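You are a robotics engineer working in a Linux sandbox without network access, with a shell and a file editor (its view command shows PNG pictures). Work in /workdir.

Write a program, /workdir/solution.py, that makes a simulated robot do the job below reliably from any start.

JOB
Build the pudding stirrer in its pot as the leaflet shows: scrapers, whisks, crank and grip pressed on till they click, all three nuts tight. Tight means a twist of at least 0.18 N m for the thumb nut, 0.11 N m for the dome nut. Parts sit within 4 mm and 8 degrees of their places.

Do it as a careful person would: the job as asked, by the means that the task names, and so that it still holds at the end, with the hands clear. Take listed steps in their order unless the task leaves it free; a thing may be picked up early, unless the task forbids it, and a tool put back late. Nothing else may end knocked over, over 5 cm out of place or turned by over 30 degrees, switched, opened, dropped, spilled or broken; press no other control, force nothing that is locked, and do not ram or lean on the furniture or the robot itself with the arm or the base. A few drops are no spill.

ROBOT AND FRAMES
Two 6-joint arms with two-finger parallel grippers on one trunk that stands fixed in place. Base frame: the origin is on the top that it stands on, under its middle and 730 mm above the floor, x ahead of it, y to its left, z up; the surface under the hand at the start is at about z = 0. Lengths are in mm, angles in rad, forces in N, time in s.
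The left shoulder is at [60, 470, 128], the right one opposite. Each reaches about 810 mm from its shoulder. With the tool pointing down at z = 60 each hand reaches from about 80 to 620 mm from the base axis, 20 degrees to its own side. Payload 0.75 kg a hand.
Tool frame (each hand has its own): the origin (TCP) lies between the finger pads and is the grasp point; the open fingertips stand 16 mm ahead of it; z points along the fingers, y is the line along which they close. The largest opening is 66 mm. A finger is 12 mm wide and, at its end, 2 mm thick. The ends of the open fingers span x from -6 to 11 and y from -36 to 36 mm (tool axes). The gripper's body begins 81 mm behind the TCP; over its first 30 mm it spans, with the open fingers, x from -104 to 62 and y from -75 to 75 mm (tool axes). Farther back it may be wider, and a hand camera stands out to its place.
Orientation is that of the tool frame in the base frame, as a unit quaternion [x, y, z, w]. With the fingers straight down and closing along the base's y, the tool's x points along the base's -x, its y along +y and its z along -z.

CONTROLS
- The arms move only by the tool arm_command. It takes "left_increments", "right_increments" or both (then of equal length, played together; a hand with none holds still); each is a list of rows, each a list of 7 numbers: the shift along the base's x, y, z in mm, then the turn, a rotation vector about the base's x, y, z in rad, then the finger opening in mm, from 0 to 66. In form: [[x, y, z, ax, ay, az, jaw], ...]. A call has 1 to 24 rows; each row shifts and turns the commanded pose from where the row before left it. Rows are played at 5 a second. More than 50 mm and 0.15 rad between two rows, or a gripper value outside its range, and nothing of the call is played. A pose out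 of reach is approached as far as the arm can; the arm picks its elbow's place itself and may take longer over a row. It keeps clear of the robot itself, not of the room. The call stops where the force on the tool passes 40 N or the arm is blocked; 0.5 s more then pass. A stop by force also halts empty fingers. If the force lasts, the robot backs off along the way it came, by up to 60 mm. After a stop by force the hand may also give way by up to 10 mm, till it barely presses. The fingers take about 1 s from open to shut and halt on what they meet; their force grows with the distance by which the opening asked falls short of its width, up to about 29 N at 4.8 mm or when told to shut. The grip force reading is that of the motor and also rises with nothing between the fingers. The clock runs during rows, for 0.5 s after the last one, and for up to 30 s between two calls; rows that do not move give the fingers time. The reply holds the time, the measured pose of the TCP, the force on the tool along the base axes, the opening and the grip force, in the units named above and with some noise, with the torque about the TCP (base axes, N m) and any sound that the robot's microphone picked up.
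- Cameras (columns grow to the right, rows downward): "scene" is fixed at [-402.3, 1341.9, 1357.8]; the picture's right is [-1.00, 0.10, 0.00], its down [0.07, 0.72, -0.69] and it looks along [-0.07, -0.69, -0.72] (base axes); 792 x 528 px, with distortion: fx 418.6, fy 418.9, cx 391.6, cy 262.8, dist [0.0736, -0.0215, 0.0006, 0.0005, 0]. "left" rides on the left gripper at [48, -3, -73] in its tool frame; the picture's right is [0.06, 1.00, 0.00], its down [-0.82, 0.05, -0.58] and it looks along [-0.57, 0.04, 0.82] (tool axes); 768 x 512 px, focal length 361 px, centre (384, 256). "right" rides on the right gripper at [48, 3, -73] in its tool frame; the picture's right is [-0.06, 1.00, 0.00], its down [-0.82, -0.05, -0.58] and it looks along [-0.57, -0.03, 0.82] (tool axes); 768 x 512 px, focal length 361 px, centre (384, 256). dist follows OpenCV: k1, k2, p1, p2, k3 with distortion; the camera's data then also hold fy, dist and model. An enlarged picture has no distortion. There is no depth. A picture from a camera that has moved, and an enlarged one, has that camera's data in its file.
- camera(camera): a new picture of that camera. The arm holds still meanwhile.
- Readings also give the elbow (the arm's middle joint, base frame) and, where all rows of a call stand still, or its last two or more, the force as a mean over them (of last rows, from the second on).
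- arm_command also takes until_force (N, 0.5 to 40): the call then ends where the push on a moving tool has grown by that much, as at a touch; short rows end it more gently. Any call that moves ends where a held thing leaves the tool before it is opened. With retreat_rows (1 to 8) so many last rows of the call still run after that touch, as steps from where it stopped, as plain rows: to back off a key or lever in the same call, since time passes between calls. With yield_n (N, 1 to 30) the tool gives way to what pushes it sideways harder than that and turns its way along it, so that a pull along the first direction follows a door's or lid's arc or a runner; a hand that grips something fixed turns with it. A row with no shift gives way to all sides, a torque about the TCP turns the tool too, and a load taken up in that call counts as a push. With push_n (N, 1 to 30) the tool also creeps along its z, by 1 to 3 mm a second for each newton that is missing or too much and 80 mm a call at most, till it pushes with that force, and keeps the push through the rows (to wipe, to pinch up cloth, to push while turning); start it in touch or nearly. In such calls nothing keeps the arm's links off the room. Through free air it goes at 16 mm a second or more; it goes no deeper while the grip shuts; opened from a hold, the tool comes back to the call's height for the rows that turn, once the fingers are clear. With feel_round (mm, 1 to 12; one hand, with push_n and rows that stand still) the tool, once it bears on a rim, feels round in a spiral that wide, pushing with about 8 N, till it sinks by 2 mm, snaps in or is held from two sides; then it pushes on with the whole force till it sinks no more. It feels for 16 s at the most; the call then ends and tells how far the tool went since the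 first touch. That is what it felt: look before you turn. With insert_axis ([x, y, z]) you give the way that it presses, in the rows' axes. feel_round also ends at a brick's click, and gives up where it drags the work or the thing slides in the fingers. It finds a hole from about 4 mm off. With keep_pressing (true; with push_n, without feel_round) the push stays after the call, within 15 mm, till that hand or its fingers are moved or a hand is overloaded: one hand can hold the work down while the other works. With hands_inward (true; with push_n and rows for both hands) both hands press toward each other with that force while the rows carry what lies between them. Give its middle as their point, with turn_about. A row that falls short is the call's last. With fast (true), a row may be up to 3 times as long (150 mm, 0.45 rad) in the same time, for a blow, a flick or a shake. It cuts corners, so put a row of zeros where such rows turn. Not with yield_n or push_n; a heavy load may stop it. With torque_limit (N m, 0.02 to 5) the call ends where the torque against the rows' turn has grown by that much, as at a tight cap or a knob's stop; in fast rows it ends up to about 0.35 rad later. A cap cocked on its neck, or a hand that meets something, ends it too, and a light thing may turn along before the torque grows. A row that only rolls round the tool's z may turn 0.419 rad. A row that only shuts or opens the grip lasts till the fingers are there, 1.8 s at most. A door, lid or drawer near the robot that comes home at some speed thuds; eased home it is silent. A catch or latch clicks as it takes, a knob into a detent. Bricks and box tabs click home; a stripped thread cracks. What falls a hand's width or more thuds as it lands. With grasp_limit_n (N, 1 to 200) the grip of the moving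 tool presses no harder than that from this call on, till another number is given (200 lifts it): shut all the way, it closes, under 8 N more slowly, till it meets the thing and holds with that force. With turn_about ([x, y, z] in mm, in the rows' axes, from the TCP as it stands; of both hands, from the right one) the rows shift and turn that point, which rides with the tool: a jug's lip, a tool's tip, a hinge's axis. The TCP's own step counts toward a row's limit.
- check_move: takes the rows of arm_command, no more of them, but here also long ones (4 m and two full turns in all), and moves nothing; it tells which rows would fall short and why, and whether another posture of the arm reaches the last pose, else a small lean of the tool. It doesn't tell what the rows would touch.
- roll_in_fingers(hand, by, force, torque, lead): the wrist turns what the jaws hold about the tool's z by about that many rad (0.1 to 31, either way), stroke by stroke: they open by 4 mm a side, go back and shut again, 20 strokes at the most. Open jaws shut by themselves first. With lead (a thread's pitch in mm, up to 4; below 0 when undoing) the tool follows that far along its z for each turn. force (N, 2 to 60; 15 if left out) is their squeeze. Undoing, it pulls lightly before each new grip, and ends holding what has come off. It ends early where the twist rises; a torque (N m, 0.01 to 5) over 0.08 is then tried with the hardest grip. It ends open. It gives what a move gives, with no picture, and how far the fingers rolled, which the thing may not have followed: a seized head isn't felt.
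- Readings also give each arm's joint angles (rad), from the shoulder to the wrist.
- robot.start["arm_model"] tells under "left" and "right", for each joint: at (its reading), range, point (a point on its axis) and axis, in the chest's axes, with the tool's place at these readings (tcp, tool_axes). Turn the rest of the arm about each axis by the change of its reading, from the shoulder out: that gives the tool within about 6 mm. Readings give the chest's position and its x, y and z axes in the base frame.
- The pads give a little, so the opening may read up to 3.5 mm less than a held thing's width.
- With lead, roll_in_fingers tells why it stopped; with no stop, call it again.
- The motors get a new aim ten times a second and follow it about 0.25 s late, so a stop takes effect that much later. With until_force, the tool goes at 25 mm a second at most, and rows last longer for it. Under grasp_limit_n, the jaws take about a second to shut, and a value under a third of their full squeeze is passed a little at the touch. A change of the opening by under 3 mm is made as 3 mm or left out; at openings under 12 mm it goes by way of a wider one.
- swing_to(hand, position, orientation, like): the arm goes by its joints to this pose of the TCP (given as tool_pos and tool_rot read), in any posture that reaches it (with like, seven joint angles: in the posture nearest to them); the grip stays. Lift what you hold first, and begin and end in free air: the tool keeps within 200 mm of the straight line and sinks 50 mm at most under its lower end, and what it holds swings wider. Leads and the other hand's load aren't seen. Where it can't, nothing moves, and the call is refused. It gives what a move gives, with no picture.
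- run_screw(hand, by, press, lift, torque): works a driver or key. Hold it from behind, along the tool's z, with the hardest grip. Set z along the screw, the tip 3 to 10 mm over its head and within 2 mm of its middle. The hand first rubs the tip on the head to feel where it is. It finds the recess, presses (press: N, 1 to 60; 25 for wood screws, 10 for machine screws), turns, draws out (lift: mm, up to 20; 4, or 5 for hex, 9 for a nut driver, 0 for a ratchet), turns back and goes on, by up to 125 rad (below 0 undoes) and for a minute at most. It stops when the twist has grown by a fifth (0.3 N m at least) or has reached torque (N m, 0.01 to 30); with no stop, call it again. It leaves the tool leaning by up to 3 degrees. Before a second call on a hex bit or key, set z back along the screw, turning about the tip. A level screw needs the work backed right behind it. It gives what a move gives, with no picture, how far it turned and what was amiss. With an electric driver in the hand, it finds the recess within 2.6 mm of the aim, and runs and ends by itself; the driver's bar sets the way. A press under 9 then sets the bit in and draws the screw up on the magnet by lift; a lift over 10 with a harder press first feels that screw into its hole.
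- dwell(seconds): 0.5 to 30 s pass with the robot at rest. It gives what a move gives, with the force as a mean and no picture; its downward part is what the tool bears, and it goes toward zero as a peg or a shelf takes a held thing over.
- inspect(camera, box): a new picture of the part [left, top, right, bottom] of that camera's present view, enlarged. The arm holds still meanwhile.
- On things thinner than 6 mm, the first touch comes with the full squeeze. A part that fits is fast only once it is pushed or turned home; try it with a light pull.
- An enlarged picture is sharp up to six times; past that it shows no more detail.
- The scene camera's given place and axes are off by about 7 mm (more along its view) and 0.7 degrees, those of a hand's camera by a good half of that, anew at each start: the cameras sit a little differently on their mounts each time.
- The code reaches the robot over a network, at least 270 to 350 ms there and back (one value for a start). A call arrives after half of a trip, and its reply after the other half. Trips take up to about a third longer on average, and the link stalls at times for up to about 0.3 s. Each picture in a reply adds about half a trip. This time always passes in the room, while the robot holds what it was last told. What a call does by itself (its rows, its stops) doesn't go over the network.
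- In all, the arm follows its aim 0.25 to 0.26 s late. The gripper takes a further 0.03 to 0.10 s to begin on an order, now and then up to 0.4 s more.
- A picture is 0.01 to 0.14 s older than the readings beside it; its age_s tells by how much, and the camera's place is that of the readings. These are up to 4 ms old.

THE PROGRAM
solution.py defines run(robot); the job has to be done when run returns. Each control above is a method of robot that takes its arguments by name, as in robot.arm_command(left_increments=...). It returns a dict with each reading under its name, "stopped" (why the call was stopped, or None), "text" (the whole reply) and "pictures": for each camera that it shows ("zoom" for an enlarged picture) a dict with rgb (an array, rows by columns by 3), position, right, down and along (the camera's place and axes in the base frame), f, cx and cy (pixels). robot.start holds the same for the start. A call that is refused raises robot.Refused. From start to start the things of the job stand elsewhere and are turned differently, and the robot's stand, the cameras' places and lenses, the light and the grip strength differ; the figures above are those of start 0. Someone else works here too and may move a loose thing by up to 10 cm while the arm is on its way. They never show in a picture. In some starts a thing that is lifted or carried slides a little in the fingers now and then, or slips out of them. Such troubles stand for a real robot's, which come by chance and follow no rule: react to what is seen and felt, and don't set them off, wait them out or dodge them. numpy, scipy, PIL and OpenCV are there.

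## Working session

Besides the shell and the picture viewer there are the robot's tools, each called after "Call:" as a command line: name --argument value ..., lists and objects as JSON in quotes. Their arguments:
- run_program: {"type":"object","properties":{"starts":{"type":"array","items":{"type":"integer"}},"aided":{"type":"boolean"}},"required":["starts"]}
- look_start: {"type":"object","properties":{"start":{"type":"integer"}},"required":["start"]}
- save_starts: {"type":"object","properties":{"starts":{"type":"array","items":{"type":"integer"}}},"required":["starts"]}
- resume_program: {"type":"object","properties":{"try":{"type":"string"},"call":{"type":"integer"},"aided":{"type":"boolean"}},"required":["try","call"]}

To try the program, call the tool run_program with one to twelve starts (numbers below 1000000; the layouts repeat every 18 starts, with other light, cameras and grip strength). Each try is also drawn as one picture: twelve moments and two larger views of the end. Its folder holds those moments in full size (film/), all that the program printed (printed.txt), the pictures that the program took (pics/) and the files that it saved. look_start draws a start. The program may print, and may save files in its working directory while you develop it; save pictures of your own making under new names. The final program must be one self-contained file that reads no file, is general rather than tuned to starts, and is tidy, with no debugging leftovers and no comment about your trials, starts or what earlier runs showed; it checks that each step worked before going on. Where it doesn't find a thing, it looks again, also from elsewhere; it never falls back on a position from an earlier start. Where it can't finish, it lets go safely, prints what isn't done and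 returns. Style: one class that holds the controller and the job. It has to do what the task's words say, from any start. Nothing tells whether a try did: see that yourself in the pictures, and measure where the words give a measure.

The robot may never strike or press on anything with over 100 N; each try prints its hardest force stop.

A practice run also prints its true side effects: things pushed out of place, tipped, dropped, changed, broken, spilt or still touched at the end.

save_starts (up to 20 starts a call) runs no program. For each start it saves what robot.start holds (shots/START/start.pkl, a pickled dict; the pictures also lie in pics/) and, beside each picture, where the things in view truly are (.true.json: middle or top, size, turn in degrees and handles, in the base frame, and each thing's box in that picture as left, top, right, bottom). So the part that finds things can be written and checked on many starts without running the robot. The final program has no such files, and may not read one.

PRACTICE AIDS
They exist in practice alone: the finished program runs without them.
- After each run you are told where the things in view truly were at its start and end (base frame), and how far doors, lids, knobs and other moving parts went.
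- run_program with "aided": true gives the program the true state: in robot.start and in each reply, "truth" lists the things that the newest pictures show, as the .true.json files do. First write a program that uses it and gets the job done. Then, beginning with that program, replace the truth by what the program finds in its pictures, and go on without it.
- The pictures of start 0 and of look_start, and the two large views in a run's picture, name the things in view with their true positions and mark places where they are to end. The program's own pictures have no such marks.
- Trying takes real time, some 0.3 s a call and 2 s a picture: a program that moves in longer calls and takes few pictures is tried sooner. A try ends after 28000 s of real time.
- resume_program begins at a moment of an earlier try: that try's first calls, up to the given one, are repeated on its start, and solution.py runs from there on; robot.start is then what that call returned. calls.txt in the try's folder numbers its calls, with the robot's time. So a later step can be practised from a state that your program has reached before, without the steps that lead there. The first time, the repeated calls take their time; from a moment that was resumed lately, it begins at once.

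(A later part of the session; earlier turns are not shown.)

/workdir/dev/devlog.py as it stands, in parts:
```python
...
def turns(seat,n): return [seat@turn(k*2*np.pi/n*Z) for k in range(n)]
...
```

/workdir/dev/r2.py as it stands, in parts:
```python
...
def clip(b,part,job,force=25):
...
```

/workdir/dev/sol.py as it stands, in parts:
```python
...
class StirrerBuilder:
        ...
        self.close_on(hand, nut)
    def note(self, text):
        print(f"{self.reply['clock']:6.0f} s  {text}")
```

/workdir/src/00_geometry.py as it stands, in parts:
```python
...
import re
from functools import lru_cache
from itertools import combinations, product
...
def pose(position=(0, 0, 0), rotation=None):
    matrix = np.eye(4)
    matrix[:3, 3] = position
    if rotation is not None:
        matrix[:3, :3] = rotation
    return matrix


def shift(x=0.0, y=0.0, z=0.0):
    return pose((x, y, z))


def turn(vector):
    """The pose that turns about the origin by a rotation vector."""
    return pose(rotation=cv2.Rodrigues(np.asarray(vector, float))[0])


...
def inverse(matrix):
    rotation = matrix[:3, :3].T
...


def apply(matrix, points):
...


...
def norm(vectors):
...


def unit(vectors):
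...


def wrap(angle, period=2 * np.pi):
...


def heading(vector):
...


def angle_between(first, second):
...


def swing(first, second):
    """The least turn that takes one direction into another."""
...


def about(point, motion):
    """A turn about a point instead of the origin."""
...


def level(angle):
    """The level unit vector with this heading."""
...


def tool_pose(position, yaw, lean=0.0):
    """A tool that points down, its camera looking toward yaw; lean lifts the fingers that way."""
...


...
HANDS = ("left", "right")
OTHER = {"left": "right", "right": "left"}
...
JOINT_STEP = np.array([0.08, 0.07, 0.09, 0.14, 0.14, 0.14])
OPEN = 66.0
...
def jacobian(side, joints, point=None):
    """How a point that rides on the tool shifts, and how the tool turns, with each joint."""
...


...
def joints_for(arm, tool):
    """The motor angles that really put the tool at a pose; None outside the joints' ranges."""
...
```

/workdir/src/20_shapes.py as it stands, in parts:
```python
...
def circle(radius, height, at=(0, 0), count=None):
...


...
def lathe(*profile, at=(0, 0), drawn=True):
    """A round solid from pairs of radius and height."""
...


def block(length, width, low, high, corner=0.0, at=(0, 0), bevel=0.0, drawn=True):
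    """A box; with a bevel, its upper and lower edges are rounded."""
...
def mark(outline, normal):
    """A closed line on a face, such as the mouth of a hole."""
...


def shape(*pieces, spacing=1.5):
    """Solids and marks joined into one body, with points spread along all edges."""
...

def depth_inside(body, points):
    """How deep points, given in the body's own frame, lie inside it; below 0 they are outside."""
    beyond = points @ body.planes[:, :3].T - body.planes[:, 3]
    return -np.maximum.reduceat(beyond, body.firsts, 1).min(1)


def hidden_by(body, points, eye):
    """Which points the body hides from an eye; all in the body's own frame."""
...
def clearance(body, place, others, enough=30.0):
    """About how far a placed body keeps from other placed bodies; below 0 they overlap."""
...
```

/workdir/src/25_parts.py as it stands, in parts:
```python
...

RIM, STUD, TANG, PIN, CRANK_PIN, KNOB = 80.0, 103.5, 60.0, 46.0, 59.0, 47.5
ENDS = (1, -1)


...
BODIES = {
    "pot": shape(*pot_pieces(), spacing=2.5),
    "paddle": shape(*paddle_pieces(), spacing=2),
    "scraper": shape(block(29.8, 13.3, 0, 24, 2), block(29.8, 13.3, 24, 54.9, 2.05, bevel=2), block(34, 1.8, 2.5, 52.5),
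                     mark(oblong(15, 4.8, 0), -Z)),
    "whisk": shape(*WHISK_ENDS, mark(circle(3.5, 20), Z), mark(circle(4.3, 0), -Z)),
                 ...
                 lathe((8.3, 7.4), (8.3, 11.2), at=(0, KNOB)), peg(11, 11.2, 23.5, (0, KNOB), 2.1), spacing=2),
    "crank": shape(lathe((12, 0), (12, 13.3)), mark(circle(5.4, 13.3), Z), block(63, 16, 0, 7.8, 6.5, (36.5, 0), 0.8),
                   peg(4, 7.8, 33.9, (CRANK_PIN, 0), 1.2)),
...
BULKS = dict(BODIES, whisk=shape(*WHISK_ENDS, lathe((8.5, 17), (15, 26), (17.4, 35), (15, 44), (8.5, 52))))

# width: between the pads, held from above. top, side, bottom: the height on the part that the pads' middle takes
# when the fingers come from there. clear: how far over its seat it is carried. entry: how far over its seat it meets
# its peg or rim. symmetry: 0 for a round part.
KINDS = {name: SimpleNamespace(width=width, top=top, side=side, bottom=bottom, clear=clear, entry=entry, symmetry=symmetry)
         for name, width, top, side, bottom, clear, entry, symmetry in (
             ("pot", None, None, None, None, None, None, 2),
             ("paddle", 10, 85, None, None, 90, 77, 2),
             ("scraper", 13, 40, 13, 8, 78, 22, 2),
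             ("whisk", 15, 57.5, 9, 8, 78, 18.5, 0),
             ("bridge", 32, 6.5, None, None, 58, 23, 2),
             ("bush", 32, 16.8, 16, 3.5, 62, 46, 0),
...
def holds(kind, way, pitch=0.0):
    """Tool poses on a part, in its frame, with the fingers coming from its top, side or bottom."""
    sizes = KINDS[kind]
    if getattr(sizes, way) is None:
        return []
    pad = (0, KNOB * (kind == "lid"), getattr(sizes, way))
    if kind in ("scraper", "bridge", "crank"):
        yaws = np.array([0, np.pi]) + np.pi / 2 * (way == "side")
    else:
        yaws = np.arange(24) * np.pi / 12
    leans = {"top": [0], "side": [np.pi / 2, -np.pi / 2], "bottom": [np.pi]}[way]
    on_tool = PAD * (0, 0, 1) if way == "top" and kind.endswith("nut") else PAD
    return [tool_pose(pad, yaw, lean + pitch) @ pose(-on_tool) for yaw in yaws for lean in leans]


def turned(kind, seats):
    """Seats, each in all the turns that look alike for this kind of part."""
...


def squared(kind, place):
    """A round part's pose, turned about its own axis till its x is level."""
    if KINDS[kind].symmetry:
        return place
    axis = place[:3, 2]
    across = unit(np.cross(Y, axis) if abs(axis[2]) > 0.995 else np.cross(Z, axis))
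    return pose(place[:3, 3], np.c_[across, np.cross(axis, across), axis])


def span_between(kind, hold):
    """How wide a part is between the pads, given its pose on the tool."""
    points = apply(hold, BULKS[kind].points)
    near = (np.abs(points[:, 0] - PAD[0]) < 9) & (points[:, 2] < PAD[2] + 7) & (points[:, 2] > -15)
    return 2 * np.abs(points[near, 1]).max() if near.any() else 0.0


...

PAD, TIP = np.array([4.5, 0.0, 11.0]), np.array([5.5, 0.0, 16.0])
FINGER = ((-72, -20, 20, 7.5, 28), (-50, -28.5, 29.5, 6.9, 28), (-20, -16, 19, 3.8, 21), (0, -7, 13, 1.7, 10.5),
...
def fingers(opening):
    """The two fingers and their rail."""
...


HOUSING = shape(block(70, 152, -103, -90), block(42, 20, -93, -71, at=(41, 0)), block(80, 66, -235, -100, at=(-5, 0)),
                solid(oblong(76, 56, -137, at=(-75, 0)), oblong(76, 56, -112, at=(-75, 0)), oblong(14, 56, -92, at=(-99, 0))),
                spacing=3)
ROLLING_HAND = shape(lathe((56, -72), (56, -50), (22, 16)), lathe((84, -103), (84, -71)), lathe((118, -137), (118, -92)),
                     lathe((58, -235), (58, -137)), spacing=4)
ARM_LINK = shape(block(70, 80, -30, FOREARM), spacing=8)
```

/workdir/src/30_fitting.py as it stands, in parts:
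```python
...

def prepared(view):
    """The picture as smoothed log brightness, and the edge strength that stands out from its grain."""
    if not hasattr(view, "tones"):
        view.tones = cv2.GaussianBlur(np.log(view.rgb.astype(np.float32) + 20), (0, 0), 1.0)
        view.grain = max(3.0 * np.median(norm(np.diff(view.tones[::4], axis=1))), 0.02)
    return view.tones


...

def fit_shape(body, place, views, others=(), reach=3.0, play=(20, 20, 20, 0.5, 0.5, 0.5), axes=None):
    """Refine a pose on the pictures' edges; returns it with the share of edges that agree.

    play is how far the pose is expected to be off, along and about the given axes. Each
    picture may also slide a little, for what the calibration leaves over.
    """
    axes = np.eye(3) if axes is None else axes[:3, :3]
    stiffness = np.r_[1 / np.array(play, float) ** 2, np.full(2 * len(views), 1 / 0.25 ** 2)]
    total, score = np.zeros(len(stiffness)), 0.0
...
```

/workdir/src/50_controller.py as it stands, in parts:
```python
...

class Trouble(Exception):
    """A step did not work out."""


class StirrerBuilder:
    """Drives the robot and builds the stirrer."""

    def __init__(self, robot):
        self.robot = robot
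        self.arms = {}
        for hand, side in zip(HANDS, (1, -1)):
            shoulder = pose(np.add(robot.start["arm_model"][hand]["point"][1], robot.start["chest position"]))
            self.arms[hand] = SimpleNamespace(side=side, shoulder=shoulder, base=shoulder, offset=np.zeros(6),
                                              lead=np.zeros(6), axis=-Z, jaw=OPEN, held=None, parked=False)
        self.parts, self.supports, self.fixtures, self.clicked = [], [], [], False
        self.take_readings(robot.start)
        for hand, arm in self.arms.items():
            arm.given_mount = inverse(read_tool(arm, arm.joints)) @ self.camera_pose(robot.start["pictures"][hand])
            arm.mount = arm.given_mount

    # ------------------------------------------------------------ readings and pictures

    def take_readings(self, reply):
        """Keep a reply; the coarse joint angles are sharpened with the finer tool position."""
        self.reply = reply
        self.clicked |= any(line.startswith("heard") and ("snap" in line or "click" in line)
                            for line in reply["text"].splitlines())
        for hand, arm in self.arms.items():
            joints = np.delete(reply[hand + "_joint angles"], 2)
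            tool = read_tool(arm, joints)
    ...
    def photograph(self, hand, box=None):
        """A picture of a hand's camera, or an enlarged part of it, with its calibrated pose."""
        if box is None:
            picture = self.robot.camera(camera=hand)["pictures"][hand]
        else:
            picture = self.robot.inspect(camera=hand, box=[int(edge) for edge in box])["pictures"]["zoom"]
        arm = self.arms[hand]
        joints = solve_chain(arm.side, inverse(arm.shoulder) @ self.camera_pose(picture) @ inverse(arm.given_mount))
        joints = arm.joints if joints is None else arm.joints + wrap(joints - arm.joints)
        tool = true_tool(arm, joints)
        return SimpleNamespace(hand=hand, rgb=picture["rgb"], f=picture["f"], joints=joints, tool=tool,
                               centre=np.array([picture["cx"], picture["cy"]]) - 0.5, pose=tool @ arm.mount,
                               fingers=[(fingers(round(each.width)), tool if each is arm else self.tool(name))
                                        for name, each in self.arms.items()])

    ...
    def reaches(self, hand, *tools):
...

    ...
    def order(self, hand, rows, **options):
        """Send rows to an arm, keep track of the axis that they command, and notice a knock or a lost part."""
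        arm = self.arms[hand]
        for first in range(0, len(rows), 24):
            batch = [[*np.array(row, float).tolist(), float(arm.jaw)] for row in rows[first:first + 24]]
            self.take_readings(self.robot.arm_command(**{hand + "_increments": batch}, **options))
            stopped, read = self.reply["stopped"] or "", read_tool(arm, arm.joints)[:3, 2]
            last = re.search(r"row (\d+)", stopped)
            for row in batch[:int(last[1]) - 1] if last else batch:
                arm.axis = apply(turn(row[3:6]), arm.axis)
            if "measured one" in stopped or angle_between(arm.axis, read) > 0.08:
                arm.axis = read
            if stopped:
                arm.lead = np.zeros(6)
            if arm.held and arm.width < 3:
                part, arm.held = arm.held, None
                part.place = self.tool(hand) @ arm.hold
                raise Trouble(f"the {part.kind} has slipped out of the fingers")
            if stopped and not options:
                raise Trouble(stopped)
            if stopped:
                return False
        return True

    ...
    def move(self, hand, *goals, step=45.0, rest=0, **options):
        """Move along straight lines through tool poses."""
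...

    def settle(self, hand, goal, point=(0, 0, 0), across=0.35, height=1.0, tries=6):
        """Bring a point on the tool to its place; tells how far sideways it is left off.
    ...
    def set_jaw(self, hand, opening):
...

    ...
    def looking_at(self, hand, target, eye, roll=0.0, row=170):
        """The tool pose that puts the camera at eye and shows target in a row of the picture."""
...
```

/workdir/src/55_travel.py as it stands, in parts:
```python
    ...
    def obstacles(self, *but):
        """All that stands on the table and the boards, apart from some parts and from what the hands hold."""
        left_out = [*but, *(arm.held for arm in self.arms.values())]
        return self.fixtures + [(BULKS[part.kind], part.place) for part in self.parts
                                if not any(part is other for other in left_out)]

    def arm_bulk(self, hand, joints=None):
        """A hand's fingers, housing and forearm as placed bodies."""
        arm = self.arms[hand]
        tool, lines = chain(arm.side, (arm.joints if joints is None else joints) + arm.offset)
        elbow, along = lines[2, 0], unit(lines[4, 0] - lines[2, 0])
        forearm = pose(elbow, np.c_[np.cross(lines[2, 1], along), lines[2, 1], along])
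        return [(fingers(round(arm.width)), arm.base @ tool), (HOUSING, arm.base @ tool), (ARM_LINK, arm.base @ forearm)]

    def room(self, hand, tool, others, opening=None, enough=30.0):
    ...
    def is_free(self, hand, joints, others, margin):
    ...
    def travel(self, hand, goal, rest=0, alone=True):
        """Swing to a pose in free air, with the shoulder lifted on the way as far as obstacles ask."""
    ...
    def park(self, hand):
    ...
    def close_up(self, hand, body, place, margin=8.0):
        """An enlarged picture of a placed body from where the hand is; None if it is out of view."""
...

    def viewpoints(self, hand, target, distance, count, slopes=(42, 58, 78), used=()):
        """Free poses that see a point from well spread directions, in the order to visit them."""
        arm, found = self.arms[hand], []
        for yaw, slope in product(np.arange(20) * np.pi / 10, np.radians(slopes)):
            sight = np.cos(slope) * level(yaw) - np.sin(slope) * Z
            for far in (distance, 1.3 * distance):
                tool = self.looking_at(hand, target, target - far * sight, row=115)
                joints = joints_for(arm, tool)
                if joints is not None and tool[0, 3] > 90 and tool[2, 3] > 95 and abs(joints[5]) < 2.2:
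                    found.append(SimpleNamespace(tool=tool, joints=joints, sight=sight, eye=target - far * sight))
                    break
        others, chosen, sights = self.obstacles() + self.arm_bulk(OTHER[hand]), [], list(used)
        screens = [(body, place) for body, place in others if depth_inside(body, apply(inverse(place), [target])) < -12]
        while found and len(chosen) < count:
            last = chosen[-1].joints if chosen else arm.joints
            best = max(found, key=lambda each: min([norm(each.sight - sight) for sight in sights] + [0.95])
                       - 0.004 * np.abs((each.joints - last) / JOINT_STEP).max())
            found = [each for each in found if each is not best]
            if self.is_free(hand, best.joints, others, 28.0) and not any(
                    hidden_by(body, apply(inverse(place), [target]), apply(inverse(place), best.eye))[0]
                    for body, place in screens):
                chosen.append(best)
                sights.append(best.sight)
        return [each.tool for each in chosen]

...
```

```bash
cd /workdir && python3 - <<'E'
import re
def sub(f,a,b,n=1):
    s=open(f).read(); assert s.count(a)>=1,(f,a); open(f,'w').write(s.replace(a,b) if n==0 else s.replace(a,b,n))
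sub('src/20_shapes.py','''def depth_inside(body, points):''','''def moved(body, place):
    """A body as a piece of a larger shape, in which it lies at this place."""
    rotation = place[:3, :3].T
    normals = body.planes[:, :3] @ rotation
    planes = np.c_[normals, body.planes[:, 3] + normals @ place[:3, 3]]
    return SimpleNamespace(planes=np.split(planes, body.firsts[1:]), corners=apply(place, body.corners),
                           edges=np.concatenate([apply(place, body.edges[:, :2]), body.edges[:, 2:] @ rotation], 1))


def depth_inside(body, points):''')
s=open('src/25_parts.py').read()
i=s.index('def squared(');j=s.index('def span_between')
s=s[:i]+s[j:]
s=s.replace('''    near = (np.abs(points[:, 0] - PAD[0]) < 9) & (points[:, 2] < PAD[2] + 7) & (points[:, 2] > -15)
''','''    near = (np.abs(points - (PAD[0], 0, 1.5)) < (9, OPEN / 2, 16.5)).all(1)
''')
s=s.replace('''("bridge", 32, 6.5, None, None, 58, 23, 2)''','''("bridge", 32, 6.5, None, None, 66, 47, 2)''')
s=s.replace('''("paddle", 10, 85, None, None, 90, 77, 2)''','''("paddle", 10, 85, None, None, 105, 79, 2)''')
s=s.replace('''def span_between(kind, hold):''','''def squeezed(kind, hold):
    """A part's pose on the tool once the pads have turned it square to them and drawn it to their middle."""
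    if kind in ("scraper", "bridge"):
        face = max(hold[:3, :2].T, key=lambda axis: abs(axis[1]))
        hold = about(PAD, swing(face, np.sign(face[1]) * Y)) @ hold
    else:
        hold = about(PAD, swing(hold[:3, 2], hold[:3, 2] * (1, 0, 1))) @ hold
    return shift(y=-apply(hold, (0, KNOB * (kind == "lid"), 0))[1]) @ hold


def span_between(kind, hold):''')
open('src/25_parts.py','w').write(s)
sub('src/50_controller.py','''            if arm.held and arm.width < 3:''','''            if arm.held and (arm.width < 3 or "left the tool" in stopped):''')
sub('src/50_controller.py','''    # ------------------------------------------------------------ readings and pictures
''','''    def note(self, text):
        print(f"{self.reply['clock']:6.0f} s  {text}")

    # ------------------------------------------------------------ readings and pictures
''')
s=open('src/55_travel.py').read()
i=s.index('    def viewpoints(')
s=s[:i]+'''    def viewpoints(self, hand, target, distance, slopes, screens, count):
        """Free poses that see a point past some screening bodies, from well spread directions."""
        arm, found, chosen = self.arms[hand], [], []
        for yaw, slope in product(np.arange(20) * np.pi / 10, np.radians(slopes)):
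            sight = np.cos(slope) * level(yaw) - np.sin(slope) * Z
            for eye in (target - distance * sight, target - 1.3 * distance * sight):
                tool = self.looking_at(hand, target, eye, row=115)
                joints = joints_for(arm, tool)
                if joints is not None and tool[0, 3] > 90 and tool[2, 3] > 95 and abs(joints[5]) < 2.2:
                    found.append(SimpleNamespace(tool=tool, joints=joints, sight=sight, eye=eye))
                    break
        others = self.obstacles() + self.arm_bulk(OTHER[hand])
        while found and len(chosen) < count:
            last = chosen[-1].joints if chosen else arm.joints
            best = max(found, key=lambda each: min([norm(each.sight - other.sight) for other in chosen] + [0.95])
                       - 0.004 * np.abs((each.joints - last) / JOINT_STEP).max())
            found = [each for each in found if each is not best]
            if self.is_free(hand, best.joints, others, 28.0) and not any(
                    hidden_by(body, apply(inverse(place), [target]), apply(inverse(place), best.eye))[0]
                    for body, place in screens):
                chosen.append(best)
        return [each.tool for each in chosen]

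    def look_at(self, body, place, slopes, screens=(), count=3):
        """Enlarged pictures of a placed body from several sides, by the nearest free hand."""
        target, views = apply(place, body.middle), []
        hand = min(HANDS, key=lambda each: norm(target - self.arms[each].base[:3, 3]) + 1000 * bool(self.arms[each].held))
        self.park(OTHER[hand])
        for tool in self.viewpoints(hand, target, max(215.0, 2.3 * body.radius), slopes, screens, count):
            self.travel(hand, tool, rest=2)
            views.append(self.close_up(hand, body, place, 12.0))
        return [view for view in views if view]
'''
s=s.replace('''        left_out = [*but, *(arm.held for arm in self.arms.values())]
        return self.fixtures + [(BULKS[part.kind], part.place) for part in self.parts
                                if not any(part is other for other in left_out)]
''','''        left_out = [*but, *(arm.held for arm in self.arms.values())]
        return self.fixtures + [(BULKS[part.kind], part.place) for part in self.parts if part not in left_out]
''')
s=s.replace('''        return [(fingers(round(arm.width)), arm.base @ tool), (HOUSING, arm.base @ tool), (ARM_LINK, arm.base @ forearm)]
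''','''        bulk = [(fingers(round(arm.width)), tool), (HOUSING, tool), (ARM_LINK, forearm)]
        bulk += [(BULKS[arm.held.kind], tool @ arm.hold)] if arm.held else []
        return [(body, arm.base @ place) for body, place in bulk]
''')
s=s.replace('''"""A hand's fingers, housing and forearm as placed bodies."""''','''"""A hand's fingers, housing, forearm and load as placed bodies."""''')
s=s.replace('''        arm = self.arms[hand]
        bulk = self.arm_bulk(hand, joints)
        if arm.held:
            bulk.append((BULKS[arm.held.kind], bulk[0][1] @ arm.hold))
        return all(clearance(body, place, others, margin) >= margin for body, place in bulk)
''','''        return all(clearance(body, place, others, margin) >= margin for body, place in self.arm_bulk(hand, joints))
''')
open('src/55_travel.py','w').write(s)
sub('src/50_controller.py','''class Trouble(Exception):
    """A step did not work out."""

''','''class Trouble(Exception):
    """A step did not work out."""


@dataclass(eq=False)
class Part:
    """A part as it was last seen; once it is fitted, it has a base and a seat on that."""
    kind: str
    place: np.ndarray
    base: object = None
    seat: np.ndarray = None

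''')
sub('src/00_geometry.py','from functools import','from dataclasses import dataclass\nfrom functools import')
E
cat > src/60_measuring.py <<'E'

    # ------------------------------------------------------------ measuring parts

    def members(self, part):
        """A part and all that rides on it; the paddle turns freely, so it is no member of the pot."""
        return [part] + [member for other in self.parts if other.base is part and other.kind != "paddle"
                         for member in self.members(other)]

    def outline(self, part):
        """The shape of a part with its members."""
        members = self.members(part)
        return BODIES[part.kind] if len(members) == 1 else shape(
            *[moved(BODIES[member.kind], inverse(part.place) @ member.place) for member in members], spacing=2)

    def neighbours(self, part):
        """The other parts that may hide some of a part."""
        body, members = BODIES[part.kind], self.members(part)
        return [(BODIES[other.kind], other.place) for other in self.parts if other not in members and
                norm((other.place - part.place)[:2, 3]) < 40 + 1.3 * (BODIES[other.kind].radius + body.radius)]

    def put(self, part, place):
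        """Keep a new pose for a part, and move along what is fitted to it."""
        part.place = place
        if part.base:
            part.seat = inverse(part.base.place) @ place
        for other in self.parts:
            if other.base is part:
                self.put(other, place @ other.seat)

    def measure(self, part):
        """Look at a part from several sides; tells whether it is near the place where it was thought to be."""
        body, others = self.outline(part), self.neighbours(part)
        standing = part.base is not None or part.kind == "pot"
        views = self.look_at(body, part.place, (55, 68, 80) if standing else (42, 58, 78), () if standing else others)
        place, score = fit_shape(body, part.place, views, others, 5.0, STANDING if standing else LOOSE)
        if score > LIKELY:
            self.put(part, place)
        return score > LIKELY

    def locate(self, part):
        """Measure where a part is, after a search if need be; tells how far off it was thought to be."""
        corners, before = BODIES[part.kind].corners, part.place
        if not self.measure(part):
            self.search(part)
        return norm((apply(part.place, corners).mean(0) - apply(before, corners).mean(0))[:2])

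    def arrive(self, hand, part, tool):
        """Travel to a pose near a part, and make sure that the part has not been moved meanwhile."""
        arm, body = self.arms[hand], self.outline(part)
        self.travel(hand, tool, rest=2)
        if arm.held:
            arm.held.place = self.tool(hand) @ arm.hold
        view = self.close_up(hand, body, part.place)
        if not view or fit_shape(body, part.place, [view], self.neighbours(part), 1.5, UNMOVED)[1] < LIKELY:
            if self.locate(part) > 2.5:
                raise Trouble(f"the {part.kind} has been moved")
            self.travel(hand, tool, rest=2)

    def measure_held(self, hand, *helpers):
        """Measure how a part sits in the fingers; tells how far off that was thought to be."""
        arm, tool = self.arms[hand], self.tool(hand)
        part, body = arm.held, BODIES[arm.held.kind]
        part.place = tool @ arm.hold
        views = [view for view in (self.close_up(each, body, part.place, 14.0) for each in (hand, *helpers)) if view]
        tool, others = views[0].tool, self.neighbours(part)
        fits = [fit_shape(body, tool @ arm.hold, views, others, 2.5, HELD, tool)]
        for slide, pitch in product((0, 5, 10), (0, 0.2, -0.2)) if fits[0][1] < 0.48 else ():
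            guess = shift(z=slide) @ about(PAD, turn(pitch * Y)) @ arm.hold
            place, score = fit_shape(body, tool @ guess, views, others, 4.0, HELD, tool)
            fits.append((place, score - 0.05))
        part.place, score = max(fits, key=lambda fit: fit[1])
        if score < 0.3:
            raise Trouble(f"the {part.kind} does not sit in the fingers as it should")
        before, arm.hold = arm.hold, inverse(tool) @ part.place
        return norm((arm.hold - before)[:3, 3])
E
cat > src/65_handling.py <<'E'

    # ------------------------------------------------------------ choosing grasps

    def effort(self, hand, *tools):
        """The worst strain over some tool poses; infinite if one is out of reach."""
        postures = [joints_for(self.arms[hand], tool) for tool in tools]
        return np.inf if any(joints is None for joints in postures) else max(map(strain, postures))

    def easiest(self, options, opening, others):
        """Of options (cost, hand, tool pose, ...), the cheapest once cramped room is counted in; or None."""
        best = None
        for cost, hand, tool, *rest in sorted(options, key=lambda option: option[0]):
            if cost >= (best[0] if best else np.inf):
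                break
            room = self.room(hand, tool, others, opening, enough=10)
            if room > -1 and cost + 0.15 * (10 - room) < (best[0] if best else np.inf):
                best = cost + 0.15 * (10 - room), hand, tool, *rest
        return best

    def easiest_of(self, tools, opening, others):
        """The hand and the tool pose that suit best for coming in along the fingers."""
        best = self.easiest([(self.effort(hand, tool, tool @ shift(z=-45)), hand, tool)
                             for hand, tool in product(HANDS, tools)], opening, others)
        if best is None:
            raise Trouble(f"no hand gets to {np.round(tools[0][:3, 3])}")
        return best[1:]

    def best_seat(self, hand, part, hold, job):
        """The cost of fitting a part with this hold, and the seat on its base that costs least."""
        sizes = KINDS[part.kind]
        seats = job.seats if angle_between(hold[:3, 2], -Z) < 0.65 else []
        tools = [(job.base.place @ seat @ inverse(hold), seat) for seat in seats]
        best = self.easiest([(self.effort(hand, tool, shift(z=sizes.clear) @ tool), hand, tool, seat)
                             for tool, seat in tools], sizes.width + 8, self.obstacles(part))
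        return (best[0], best[3]) if best else (np.inf, None)

    def choose_grasp(self, part, job):
        """The hand, tool pose and opening to take a part with; best is a hold that also serves to fit it."""
        kind, found = part.kind, []
        for way, pitch in product(("top", "side", "bottom"), PITCHES):
            for grasp in holds(kind, way, pitch):
                tool = part.place @ grasp
                lean = angle_between(tool[:3, 2], -Z)
                for hand in HANDS if lean < 0.75 else ():
                    cost = self.effort(hand, tool, shift(z=30) @ tool @ shift(z=-15)) + lean + 4 * abs(pitch)
                    if cost < np.inf:
                        found.append((cost, hand, tool))
        others, best = self.obstacles(part), (np.inf, None, None, None)
        for cost, hand, tool in sorted(found, key=lambda item: item[0])[:160]:
            if cost >= best[0]:
                break
            span = span_between(kind, inverse(tool) @ part.place)
            sunk = 2.0 - min(self.room(hand, tool, self.supports, opening, enough=2) for opening in (span, span + 20))
            tool = tool @ shift(z=-np.clip(sunk, 0, 4))
            rooms = {opening: min(self.room(hand, tool @ shift(z=-back), others, opening, enough=8) for back in (0, 20, 45))
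                     for opening in (span + 20, span + 10)}
            opening = max(rooms, key=lambda each: rooms[each] + 0.1 * each)
            cost += 0.3 * (8 - rooms[opening]) + 3 * max(-rooms[opening], 0) + max(sunk - 1, 0) + 3 * max(sunk - 4, 0)
            if job and cost < best[0]:
                cost += min(self.best_seat(hand, part, inverse(tool) @ part.place, job)[0], 6)
            if cost < best[0]:
                best = cost, hand, tool, opening
        if best[1] is None:
            raise Trouble(f"no hand can take the {kind} where it lies")
        return best[1:]

    # ------------------------------------------------------------ taking, passing and putting down

    def close_in(self, hand, tool):
        """Come in along the open fingers, and shut them."""
        self.move(hand, tool @ shift(z=-12), step=15)
        self.settle(hand, tool, PAD, across=1.1, height=1.1)
        self.set_jaw(hand, 0.0)

    def take_hold(self, hand, part):
        """Check that the shut fingers have a part between them, and keep how it sits."""
        arm = self.arms[hand]
        hold = squeezed(part.kind, inverse(self.tool(hand)) @ part.place)
        if abs(arm.width + PAD_GIVE - span_between(part.kind, hold)) > 4.5:
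            raise Trouble(f"the fingers have not got hold of the {part.kind}")
        arm.held, arm.hold = part, hold

    def let_go(self, hand, extra=10.0, back=45.0):
        """Open the fingers a little and draw them off."""
        arm, tool = self.arms[hand], self.tool(hand)
        if arm.held:
            arm.held.place, arm.held = tool @ arm.hold, None
        self.set_jaw(hand, arm.width + extra)
        backs = [far for far in (back, back / 2, back / 4) if self.reaches(hand, tool @ shift(z=-far))]
        self.move(hand, tool @ shift(z=-max(backs, default=0)), step=10)

    def pick(self, part, job=None):
        """Take up a part; tells with which hand."""
        self.locate(part)
        hand, tool, opening = self.choose_grasp(part, job)
        self.park(OTHER[hand])
        self.arms[hand].jaw = opening
        self.arrive(hand, part, tool @ shift(z=-45))
        self.close_in(hand, tool)
        self.take_hold(hand, part)
        self.move(hand, shift(z=30) @ tool @ shift(z=-15), step=10, rest=1)
        self.measure_held(hand)
        return hand

    def plan_hand_over(self, giver, job):
        """The giver's pose, and the other hand's hold and opening, for taking a part from its top."""
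        taker, arm = OTHER[giver], self.arms[giver]
        part, others, grasps, found = arm.held, self.obstacles(), [], []
        opening = KINDS[part.kind].width + 18
        giving = [(fingers(round(arm.width)), inverse(arm.hold)), (HOUSING, inverse(arm.hold))]
        for pitch in PITCHES:
            options = holds(part.kind, "top", pitch)
            cost = 4 * abs(pitch) + min(self.best_seat(taker, part, inverse(options[0]), job)[0], 6)
            rooms = [self.room(taker, grasp, giving, opening, enough=9) for grasp in options]
            grasps += [(cost + 0.4 * (9 - room), grasp) for room, grasp in zip(rooms, options) if room > 0]
        grasps = sorted(grasps, key=lambda item: item[0])[:16]
        for (x, z), yaw, lean, roll in product(((360, 190), (350, 240), (290, 300)), (0, 0.5, -0.5, 1, -1),
                                               (0.3, 0.6, 0.9, 1.2, 1.5), range(12)):
            tool = tool_pose((x, 0, z), yaw - arm.side * np.pi / 2, lean) @ turn(roll * np.pi / 6 * Z)
            top = (tool @ arm.hold)[:3, 2]
            cost = self.effort(giver, tool, tool @ shift(z=-60)) if top[2] > -0.1 and top[1] * arm.side < 0 else np.inf
            for extra, grasp in grasps if cost < 3 else ():
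                goal = tool @ arm.hold @ grasp
                found.append((cost + extra - 0.3 * top[2] + z / 300 + self.effort(taker, goal, goal @ shift(z=-60)),
                              tool, grasp))
        for cost, tool, grasp in sorted(found, key=lambda item: item[0])[:400]:
            giving = joints_for(arm, tool)
            taking = [joints_for(self.arms[taker], tool @ arm.hold @ grasp @ shift(z=-back)) for back in (0, 55)]
            if (cost < np.inf and self.is_free(giver, giving, others, 30) and self.is_free(taker, taking[0], others, 25)
                    and self.is_free(taker, taking[1], others + self.arm_bulk(giver, giving), 14)):
                return tool, grasp, opening
        raise Trouble(f"the {part.kind} cannot be passed on")

    def hand_over(self, giver, job):
        """Pass a part to the other hand, which takes it from its top; tells that hand."""
        taker, arm = OTHER[giver], self.arms[giver]
        part = arm.held
        self.park(taker)
        tool, grasp, self.arms[taker].jaw = self.plan_hand_over(giver, job)
        self.travel(giver, tool, rest=3)
        self.measure_held(giver)
        self.travel(taker, part.place @ grasp @ shift(z=-55), rest=2, alone=False)
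        self.measure_held(giver, taker)
        self.close_in(taker, part.place @ grasp)
        self.take_hold(taker, part)
        self.let_go(giver, 24, 60)
        self.measure_held(taker, giver)
        self.park(giver)
        return taker

    def gap(self, hand, seat):
        """How far the held part is over a seat, by the hand's readings."""
        return (self.tool(hand) @ self.arms[hand].hold - seat)[2, 3]

    def lower(self, hand, seat, beyond=2.0):
        """Lower the held part toward a seat until it bears; tells how far over the seat it is then."""
        gap = self.gap(hand, seat)
        for _ in range(5):
            self.move(hand, shift(z=-beyond) @ seat @ inverse(self.arms[hand].hold), step=4, until_force=8)
            before, gap = gap, self.gap(hand, seat)
            if not self.reply["stopped"] or gap > before - 1.5:
                break
        return gap

    def floor(self, points):
        """The height of the table or board under points."""
        points = np.c_[np.reshape(points, (-1, 3))[:, :2], np.full(np.size(points) // 3, 2.0)]
        return np.max([np.where(depth_inside(body, apply(inverse(place), points)) > 0, body.high[2], 0.0)
                       for body, place in self.supports], axis=0)

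    def set_down(self, hand, taker, keep_off=()):
        """Put the held part on a free level spot, where some hand can easily take it again."""
        arm = self.arms[hand]
        body, others, found = BULKS[arm.held.kind], [*self.obstacles(), *keep_off], []
        resting = tool_pose((0, 0, 0), 0) @ arm.hold
        axis = resting[:3, 2]
        resting = swing(axis, axis * ((0, 0, 1) if abs(axis[2]) > 0.7 else (1, 1, 0))) @ resting
        resting = shift(*-apply(resting, body.middle)[:2], -apply(resting, body.corners)[:, 2].min()) @ resting
        for x, y in product(range(130, 471, 20), range(-400, 401, 25)):
            heights = self.floor(circle(body.radius + 10, 0, (x, y)))
            reach = self.effort(taker, *[tool_pose((x, y, z), -self.arms[taker].side * 1.2) for z in (20, 110)])
            for k in range(8) if np.ptp(heights) < 1 else ():
                spot = shift(x, y, heights[0]) @ turn(k * np.pi / 4 * Z) @ resting
                tool = spot @ inverse(arm.hold)
                found.append((min(reach, 9) + self.effort(hand, tool, shift(z=45) @ tool)
                              + norm((tool - self.tool(hand))[:2, 3]) / 400, spot, tool))
        for cost, spot, tool in sorted(found, key=lambda item: item[0]):
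            if cost < np.inf and clearance(body, spot, others, 40) >= 40 and self.room(hand, tool, others, OPEN) >= 20:
                self.travel(hand, shift(z=45) @ tool)
                self.move(hand, shift(z=10) @ tool, step=12)
                self.lower(hand, spot, 6.0)
                return self.let_go(hand, 16)
        raise Trouble(f"there is no free spot for the {arm.held.kind}")

    def fetch(self, part, job):
        """Get a part into a hand that can fit it, by way of the other hand or the table; tells the hand and seat."""
        for _ in range(3):
            hand = next((hand for hand in HANDS if self.arms[hand].held is part), None) or self.pick(part, job)
            if angle_between(self.arms[hand].hold[:3, 2], -Z) > 0.75:
                hand = self.hand_over(hand, job)
            seat = self.best_seat(hand, part, self.arms[hand].hold, job)[1]
            if seat is not None:
                return hand, seat
            self.set_down(hand, min(HANDS, key=lambda each: min(
                norm((job.base.place @ seat - self.arms[each].base)[:2, 3]) for seat in job.seats)))
        raise Trouble(f"the {part.kind} cannot be got into a hold that serves")

    def draw_back(self, keep):
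        """After trouble, bring both hands up and away; unless they are to keep it, they put down what they hold."""
        for hand in sorted(HANDS, key=lambda each: bool(self.arms[each].held)):
            arm = self.arms[hand]
            for _ in range(3):
                try:
                    if arm.held and not arm.parked:
                        rises = [shift(z=rise) @ self.tool(hand) for rise in (70, 45, 20, 0)]
                        self.move(hand, next((tool for tool in rises if self.reaches(hand, tool)), rises[-1]), step=10)
                    elif not arm.parked:
                        self.let_go(hand, 10 if arm.jaw < 1 else 0)
                    if arm.held and not keep:
                        self.set_down(hand, hand)
                    self.park(hand)
                    break
                except (Trouble, self.robot.Refused) as trouble:
                    self.note(trouble)
E
cat > src/70_assembly.py <<'E'

    # ------------------------------------------------------------ putting parts on

    def way_down(self, hand):
        """Straight down, in the axes in which the robot takes its orders."""
        arm = self.arms[hand]
        motion = np.linalg.solve(jacobian(arm.side, arm.joints + arm.offset), np.r_[-Z @ arm.base[:3, :3], 0, 0, 0])
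        return unit(jacobian(arm.side, arm.joints)[:3] @ motion)

    def feel_home(self, hand, seat, force):
        """Feel round for the hole, then push; tells how far over its seat the part is then."""
        self.order(hand, [np.zeros(6)] * 6, push_n=force, feel_round=3.0, insert_axis=self.way_down(hand).tolist())
        return self.gap(hand, seat)

    def hover(self, hand, job, seat):
        """Carry the held part to just over where it meets its seat, and measure it there."""
        arm = self.arms[hand]
        sizes, above = KINDS[arm.held.kind], seat @ shift(z=KINDS[arm.held.kind].entry + 4)
        self.arrive(hand, job.guide, shift(z=sizes.clear) @ seat @ inverse(arm.hold))
        self.measure_held(hand)
        if sizes.clear > sizes.entry + 20:
            self.move(hand, shift(z=12) @ above @ inverse(arm.hold), step=8)
        for _ in range(3):
            self.settle(hand, above @ inverse(arm.hold), arm.hold[:3, 3], across=0.6, tries=8)
            if self.measure_held(hand) < 0.8:
                break

    def slide_on(self, hand, job, seat, loose=2.5):
        """Let the held part down onto its seat; where it catches, feel for the way in."""
        self.hover(hand, job, seat)
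        self.slide_down(hand, seat, loose)

    def slide_down(self, hand, seat, loose):
        if self.lower(hand, seat) > loose and self.feel_home(hand, seat, 8) > loose + 1:
            raise Trouble(f"the {self.arms[hand].held.kind} does not go down onto its seat")

    def clip_on(self, hand, job, seat):
        """Push the held part onto its peg, where it should click."""
        kind = self.arms[hand].held.kind
        self.hover(hand, job, seat)
        gap = self.feel_home(hand, seat, 25)
        aside = norm((self.tool(hand) @ self.arms[hand].hold - seat)[:2, 3])
        if not self.clicked and (gap > KINDS[kind].entry - 8 or aside > 5):
            raise Trouble(f"the {kind} has missed its peg")

    def thread_on(self, hand, job, seat):
        """Set the held nut on the start of its thread."""
        self.slide_on(hand, job, seat, KINDS[self.arms[hand].held.kind].entry - 2.5)

    def centre_shaft(self, hand, job, seat):
        """Put the held bush over the shaft where that stands, and draw it to the hole in the bridge."""
        over_shaft = shift(*(apply(self.the("paddle").place, (0, 0, 120)) - seat[:3, 3])[:2]) @ seat
        self.hover(hand, job, over_shaft)
        self.slide_down(hand, shift(z=22) @ over_shaft, 2.5)
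        self.settle(hand, shift(z=15) @ seat @ inverse(self.arms[hand].hold), tries=2)
        self.slide_down(hand, seat, 2.5)

    def sits_right(self, part, seat, loose):
        """Whether a part is on a seat, or at most so far over it, by the poses last measured."""
        off = inverse(seat) @ part.place
        twist = abs(heading(off[:3, 0])) if KINDS[part.kind].symmetry else 0.0
        return (norm(off[:2, 3]) < 3.6 and -3 < off[2, 3] < loose and twist < 0.12
                and angle_between(off[:3, 2], Z) < (0.07 if loose < 4 else 0.2))

    def put_on(self, part, job):
        """Fetch a part, put it on a seat and see that it sits there."""
        self.locate(job.guide)
        hand, seat = self.fetch(part, job)
        self.clicked = False
        job.method(hand, job, job.base.place @ seat)
        self.let_go(hand)
        if self.clicked:
            part.place = job.base.place @ seat
        else:
            self.locate(part)
            if not self.sits_right(part, job.base.place @ seat, job.loose):
                self.locate(job.guide)
            if not self.sits_right(part, job.base.place @ seat, job.loose):
                raise Trouble(f"the {part.kind} does not sit right")
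        part.base = job.base
        self.put(part, part.place)

    def press_home(self, part):
        """Press a part down with the fingertips till it clicks."""
        self.locate(part)
        height, opening = (HUB, 15.0) if part.kind == "crank" else (BODIES[part.kind].high[2], 2.0)
        top = apply(part.place, (0, 0, height))
        hand, tool = self.easiest_of([tool_pose(top, yaw, lean) @ pose(-TIP) for yaw in YAWS for lean in (0, 0.15)],
                                     opening, self.obstacles(part))
        self.park(OTHER[hand])
        self.arms[hand].jaw = opening
        self.arrive(hand, part, tool @ shift(z=-45))
        self.move(hand, shift(z=16) @ tool, step=12)
        self.settle(hand, shift(z=4) @ tool, TIP, across=0.7, tries=8)
        for force in (20, 25, 30, 30):
            if not self.clicked:
                self.order(hand, [np.zeros(6)] * 10, push_n=force, insert_axis=self.way_down(hand).tolist())
        self.move(hand, shift(z=32) @ self.tool(hand), step=8)
        self.let_go(hand, 0)
        if not self.clicked:
            raise Trouble(f"the {part.kind} has not clicked")

    # ------------------------------------------------------------ nuts

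    def twist(self, hand):
        """The torque that the wrist turns a nut on with, its own friction included."""
        return -self.arms[hand].axis @ self.reply[hand + "_ft_torque"]

    def roll(self, hand, angle, step=0.14, sink=0.0, **options):
        """Turn the wrist alone, clockwise from above, while the hand sinks; tells whether nothing stopped it."""
        count = int(abs(angle) / step) + 1
        row = np.r_[sink * self.way_down(hand), angle * self.arms[hand].axis] / count
        return self.order(hand, [row] * count, **options)

    def regrip(self, hand, nut, wound, aside=0.0):
        """Open the fingers round a nut, wind the wrist back, see where the nut is and take it."""
        arm, body = self.arms[hand], BODIES[nut.kind]
        self.set_jaw(hand, KINDS[nut.kind].width + 14)
        self.roll(hand, arm.side * arm.joints[5] - wound)
        view = self.close_up(hand, body, nut.place)
        place, score = fit_shape(body, pose(nut.place[:3, 3]), [view], self.neighbours(nut), 3.0, THREADED)
        if score < LIKELY:
            raise Trouble(f"the {nut.kind} is not where it should be")
        self.put(nut, place)
        tool = self.tool(hand)
        upright = swing(tool[:3, 2], -Z) @ pose(rotation=tool[:3, :3])
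        self.settle(hand, shift(*place[:2, 3], place[2, 3] + 8.5) @ upright @ shift(-aside, 0, -PAD[2]), PAD, 0.8, 0.8, 4)
        self.set_jaw(hand, 0.0)
        if abs(arm.width + PAD_GIVE - KINDS[nut.kind].width) > 4:
            raise Trouble(f"the fingers have not got hold of the {nut.kind}")

    def pull_tight(self, hand, nut, torque):
        """Turn a nut on in small steps; tells whether it has taken this torque beyond the wrist's friction."""
        self.regrip(hand, nut, 2.0, 4.0)
        twists = []
        while len(twists) < 30 and np.median(twists[-3:] or [0]) < torque + 0.13:
            self.roll(hand, 0.03)
            twists.append(self.twist(hand))
        self.roll(hand, -0.1)
        return np.sort(twists)[-3] > torque + 0.08

    def tighten(self, nut, seat, torque, hands=HANDS):
        """Run a nut down its thread, stroke by stroke, and pull it tight."""
        pad = nut.place[:3, 3] + 8.5 * Z
        hand = min(hands, key=lambda each: norm((pad - self.arms[each].base[:3, 3])[:2]))
        arm = self.arms[hand]
        tool = tool_pose(pad + PAD[2] * Z, heading(pad - arm.base[:3, 3]))
        arm.jaw = KINDS[nut.kind].width + 14
        self.travel(hand, shift(z=40) @ tool, alone=False)
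        self.move(hand, shift(z=6) @ tool, step=12)
        for _ in range(24):
            self.regrip(hand, nut, 2.7)
            gap = (nut.place - nut.base.place @ seat)[2, 3]
            stopped = not self.roll(hand, 5.4, 0.14 if gap > 2.5 else 0.06, 0.9, torque_limit=0.1)
            if gap < 2.5 and (stopped or gap < 0) and self.pull_tight(hand, nut, torque):
                return self.let_go(hand, 14)
        raise Trouble(f"the {nut.kind} does not get tight")

    def tighten_thumb_nut(self, nut):
        self.locate(nut.base)
        self.locate(nut)
        for hand in HANDS:
            if norm((nut.place - self.arms[hand].base)[:2, 3]) > norm((nut.place - self.arms[OTHER[hand]].base)[:2, 3]):
                self.park(hand)
        self.tighten(nut, shift(z=RIM + 12), 0.18)

    def tighten_dome_nut(self, nut):
        """The shaft would turn with the nut, so one hand holds the crank's pin meanwhile."""
        crank, options = nut.base, []
        self.locate(crank)
        self.locate(nut)
        pin, over_nut = apply(crank.place, (CRANK_PIN, 0, 25)), tool_pose(nut.place[:3, 3] + 20 * Z, 0)
        for hand, yaw, lean in product(HANDS, YAWS, (1.0, 1.2, 1.4)):
            tool = tool_pose(pin, yaw, lean) @ pose(-PAD)
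            turning = tool_pose(over_nut[:3, 3], heading((over_nut - self.arms[OTHER[hand]].base)[:3, 3]))
            options.append((self.effort(hand, tool, tool @ shift(z=-45))
                            + self.effort(OTHER[hand], turning, shift(z=40) @ turning), hand, tool))
        best = self.easiest(options, 26, self.obstacles(crank) + self.supports + [(ROLLING_HAND, over_nut)])
        if best is None:
            raise Trouble("no hand can hold the crank")
        _, hand, tool = best
        self.park(OTHER[hand])
        self.arms[hand].jaw = 26
        self.arrive(hand, crank, tool @ shift(z=-45))
        self.close_in(hand, tool)
        if not 4 < self.arms[hand].width < 10:
            raise Trouble("the fingers have not got hold of the crank's pin")
        self.tighten(nut, shift(z=HUB), 0.11, [OTHER[hand]])
        self.let_go(hand, 18)
        self.park(hand)

    def square_crank(self, pot, crank, grip):
        """Turn the crank by its grip till it lies along the bridge."""
        for _ in range(6):
            self.locate(pot)
            self.locate(crank)
            error = wrap(heading(pot.place[:3, 0]) - heading(crank.place[:3, 0]))
            if abs(error) < 0.045:
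                return
            hand, tool = self.easiest_of([grip.place @ grasp for pitch in PITCHES[:3] for grasp in holds("grip", "top", pitch)],
                                         45, self.obstacles(grip, crank))
            arc = [about(crank.place[:3, 3], turn(share * np.clip(error, -0.7, 0.7) * Z)) for share in np.arange(1, 7) / 6]
            self.park(OTHER[hand])
            self.arms[hand].jaw = 45
            self.arrive(hand, crank, tool @ shift(z=-45))
            self.close_in(hand, tool)
            self.move(hand, *[motion @ tool for motion in arc], step=4, rest=2)
            self.let_go(hand, 16)
            self.put(crank, arc[-1] @ crank.place)
        raise Trouble("the crank does not lie along the bridge")
E
cat > src/90_job.py <<'E'

    # ------------------------------------------------------------ the pot

    def pot_track(self, pot, goal):
        """The room that the pot takes on its way to a goal, and there with the hands at work over it."""
        way = goal - pot.place[:3, 3]
        return [(POT_ROOM, pose(share * way) @ pot.place) for share in np.linspace(0, 1, 6)]

    def in_the_way(self, pot, goal):
        """The loose parts that the pot would touch on its way to a goal, or leave no room to take."""
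        track = self.pot_track(pot, goal)
        return [part for part in self.parts if part is not pot and part.kind not in ("paddle", "bridge") and (
            clearance(BULKS[part.kind], part.place, track, 10) < 10
            or clearance(BULKS[part.kind], part.place, track[-1:], 26) < 26)]

    def plan_pot(self, pot):
        """The spot to draw the pot to, so that both hands can work over it."""
        found = []
        for x, y in product(range(175, 311, 15), range(-70, 71, 10)):
            cost = 0.0
            for hand, arm in self.arms.items():
                yaw = heading((x, y) - arm.base[:2, 3])
                cost += min(self.effort(hand, tool_pose((x, y, 195), yaw)), 4)
                cost += min(self.effort(hand, tool_pose((x, y - TANG * arm.side, 135), yaw)), 4) * (hand == "right") / 2
            found.append((cost, np.array([x, y, pot.place[2, 3]])))
        best = (np.inf, None)
        for cost, goal in sorted(found, key=lambda item: item[0]):
            if cost < best[0] and all(clearance(body, place, self.supports[1:] + self.fixtures, 8) >= 8
                                      for body, place in self.pot_track(pot, goal)):
                best = min(best, (cost + 1.2 * len(self.in_the_way(pot, goal)), goal), key=lambda item: item[0])
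        if best[1] is None:
            raise Trouble("there is no spot for the pot within reach of both hands")
        return best[1]

    def clear_track(self, pot, goal):
        for part in self.in_the_way(pot, goal):
            hand = next((hand for hand in HANDS if self.arms[hand].held is part), None) or self.pick(part)
            self.set_down(hand, hand, self.pot_track(pot, goal))

    def draw_pot(self, pot, goal):
        """Pinch the pot's wall and slide it over the table to a goal."""
        for _ in range(4):
            self.locate(pot)
            way = (goal - pot.place[:3, 3]) * (1, 1, 0)
            if norm(way) < 9:
                return
            self.clear_track(pot, goal)
            along = heading(way) if norm(way) > 40 else np.pi
            wall = pot.place[:3, 3] + 83 * level(along) + 67 * Z
            tools = [tool_pose(wall, along + end * np.pi / 2, lean) @ pose(-PAD) for end in ENDS for lean in PITCHES]
            best = self.easiest([(self.effort(hand, tool, tool @ shift(z=-45), pose(way) @ tool), hand, tool)
                                 for hand, tool in product(HANDS, tools)], 30, self.obstacles(pot))
            if best is None:
                raise Trouble("no hand can draw the pot")
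            _, hand, tool = best
            self.park(OTHER[hand])
            self.arms[hand].jaw = 30
            self.arrive(hand, pot, tool @ shift(z=-45))
            self.close_in(hand, tool)
            start = self.tool(hand)
            for _ in range(2):
                self.move(hand, pose(way) @ tool, step=6)
            self.put(pot, shift(*(self.tool(hand) - start)[:2, 3]) @ pot.place)
            self.let_go(hand, 26)
        raise Trouble("the pot does not follow the hand")

    # ------------------------------------------------------------ the job

    def the(self, kind):
        return next(part for part in self.parts if part.kind == kind)

    def insist(self, step, *arguments):
        """Do a step; after trouble, draw back and do it again."""
        for attempt in range(ATTEMPTS):
            try:
                return step(*arguments)
            except (Trouble, self.robot.Refused) as trouble:
                self.note(trouble)
                self.draw_back(keep=attempt % 2 == 0)
        raise Trouble("it went wrong too often")

    def fit(self, kind, base, seats, method, guide=None, loose=2.0):
        """Put a loose part of some kind on a free one of the seats on a base; the guide shows where that is."""
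        middle = BODIES[kind].middle
        taken = [apply(part.seat, middle) for part in self.parts if part.kind == kind and part.base]
        seats = [seat for seat in seats if all(norm(apply(seat, middle) - spot) > 25 for spot in taken)]
        part = max((part for part in self.parts if part.kind == kind and not part.base), key=lambda each: each.place[2, 3])
        self.insist(self.put_on, part, SimpleNamespace(base=base, seats=seats, method=method, guide=guide or base, loose=loose))
        if kind in CLICKING and not self.clicked:
            self.insist(self.press_home, part)
        return part

    def steps(self):
        """The steps of the job in the leaflet's order, each with its name."""
        pot, paddle, bridge, crank, grip = map(self.the, ("pot", "paddle", "bridge", "crank", "grip"))
        tangs = turned("scraper", [shift(TANG * end, 0, 5) for end in ENDS])
        pins = turned("whisk", [shift(0, PIN * end, 5) for end in ENDS])
        studs = turned("thumb nut", [shift(STUD * end, 0, RIM + 12) for end in ENDS])
        halves = [turn(angle * Z) @ shift(0, 1, 74.5) for angle in (0, np.pi)]
        yield "pot", lambda: self.insist(self.draw_pot, pot, self.plan_pot(pot))
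        yield "paddle", lambda: self.fit("paddle", pot, [shift(z=4.5)], self.slide_on, loose=3.0)
        for _ in ENDS:
            yield "scraper", lambda: self.fit("scraper", paddle, tangs, self.clip_on, loose=14.0)
        for _ in ENDS:
            yield "whisk", lambda: self.fit("whisk", paddle, pins, self.clip_on, loose=11.0)
        yield "bridge", lambda: self.fit("bridge", pot, turned("bridge", [shift(z=RIM)]), self.slide_on)
        yield "bush", lambda: (self.insist(self.locate, paddle),
                               self.fit("bush", bridge, turned("bush", [shift(z=1)]), self.centre_shaft))
        for _ in ENDS:
            yield "thumb nut", lambda: self.insist(self.tighten_thumb_nut,
                                                   self.fit("thumb nut", pot, studs, self.thread_on, loose=10.0))
        yield "lid", lambda: (self.insist(self.locate, pot), self.insist(self.locate, paddle),
                              self.fit("lid", pot, halves, self.slide_on))
        yield "lid", lambda: self.fit("lid", pot, halves, self.slide_on)
        yield "crank", lambda: self.fit("crank", paddle, [shift(z=97.2)], lambda *at: self.slide_on(*at, 4.5), pot, 5.0)
        yield "dome nut", lambda: self.insist(self.tighten_dome_nut, self.fit(
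            "dome nut", crank, turned("dome nut", [shift(z=HUB)]), self.thread_on, loose=12.0))
        yield "grip", lambda: self.fit("grip", crank, turned("grip", [shift(CRANK_PIN, 0, 7.8)]), self.clip_on, loose=16.0)
        yield "crank's turn", lambda: self.insist(self.square_crank, pot, crank, grip)
E
python3 - <<'E'
def sub(f,a,b,n=1):
    s=open(f).read(); assert s.count(a)>=1,(f,a); open(f,'w').write(s.replace(a,b) if n==0 else s.replace(a,b,n))
f='/workdir/src/25_parts.py'
sub(f,'''RIM, STUD, TANG, PIN, CRANK_PIN, KNOB = 80.0, 103.5, 60.0, 46.0, 59.0, 47.5
ENDS = (1, -1)
''','''RIM, STUD, TANG, PIN, CRANK_PIN, KNOB, HUB = 80.0, 103.5, 60.0, 46.0, 59.0, 47.5, 13.3
ENDS = (1, -1)
CLICKING = ("scraper", "whisk", "crank", "grip")
YAWS, PITCHES = np.arange(24) * np.pi / 12, (0, 0.2, -0.2, 0.45, -0.45)
''')
sub(f,"yaws = np.arange(24) * np.pi / 12\n    leans","yaws = YAWS\n    leans")
sub(f,'''lathe((12, 0), (12, 13.3)), mark(circle(5.4, 13.3), Z)''','''lathe((12, 0), (12, HUB)), mark(circle(5.4, HUB), Z)''')
sub(f,'''
# width: between''','''POT_ROOM = shape(lathe((86, 0), (86, RIM)), block(272, 48, 66, 103), spacing=5)

# width: between''')
sub(f,'''PAD, TIP = np.array([4.5, 0.0, 11.0]), np.array([5.5, 0.0, 16.0])''','''PAD, TIP, PAD_GIVE = np.array([4.5, 0.0, 11.0]), np.array([5.5, 0.0, 16.0]), 1.3''')
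sub('/workdir/src/30_fitting.py','''def prepared(view):''','''# How far a pose may be off: three shifts, then three turns.
LOOSE, STANDING = (20, 20, 20, 0.5, 0.5, 0.5), (10, 10, 1.5, 0.015, 0.015, 0.2)
UNMOVED, THREADED = (1, 1, 1, 0.02, 0.02, 0.02), (2, 2, 1, 0.005, 0.005, 0.001)
HELD = (2.5, 1.2, 1.5, 0.02, 0.12, 0.06)
LIKELY = 0.38


def prepared(view):''')
sub('/workdir/src/30_fitting.py','reach=3.0, play=(20, 20, 20, 0.5, 0.5, 0.5)','reach=3.0, play=LOOSE')
sub('/workdir/src/50_controller.py','''class Trouble(''','''ATTEMPTS = 5


class Trouble(''')
E
```

```text
(no output)
```

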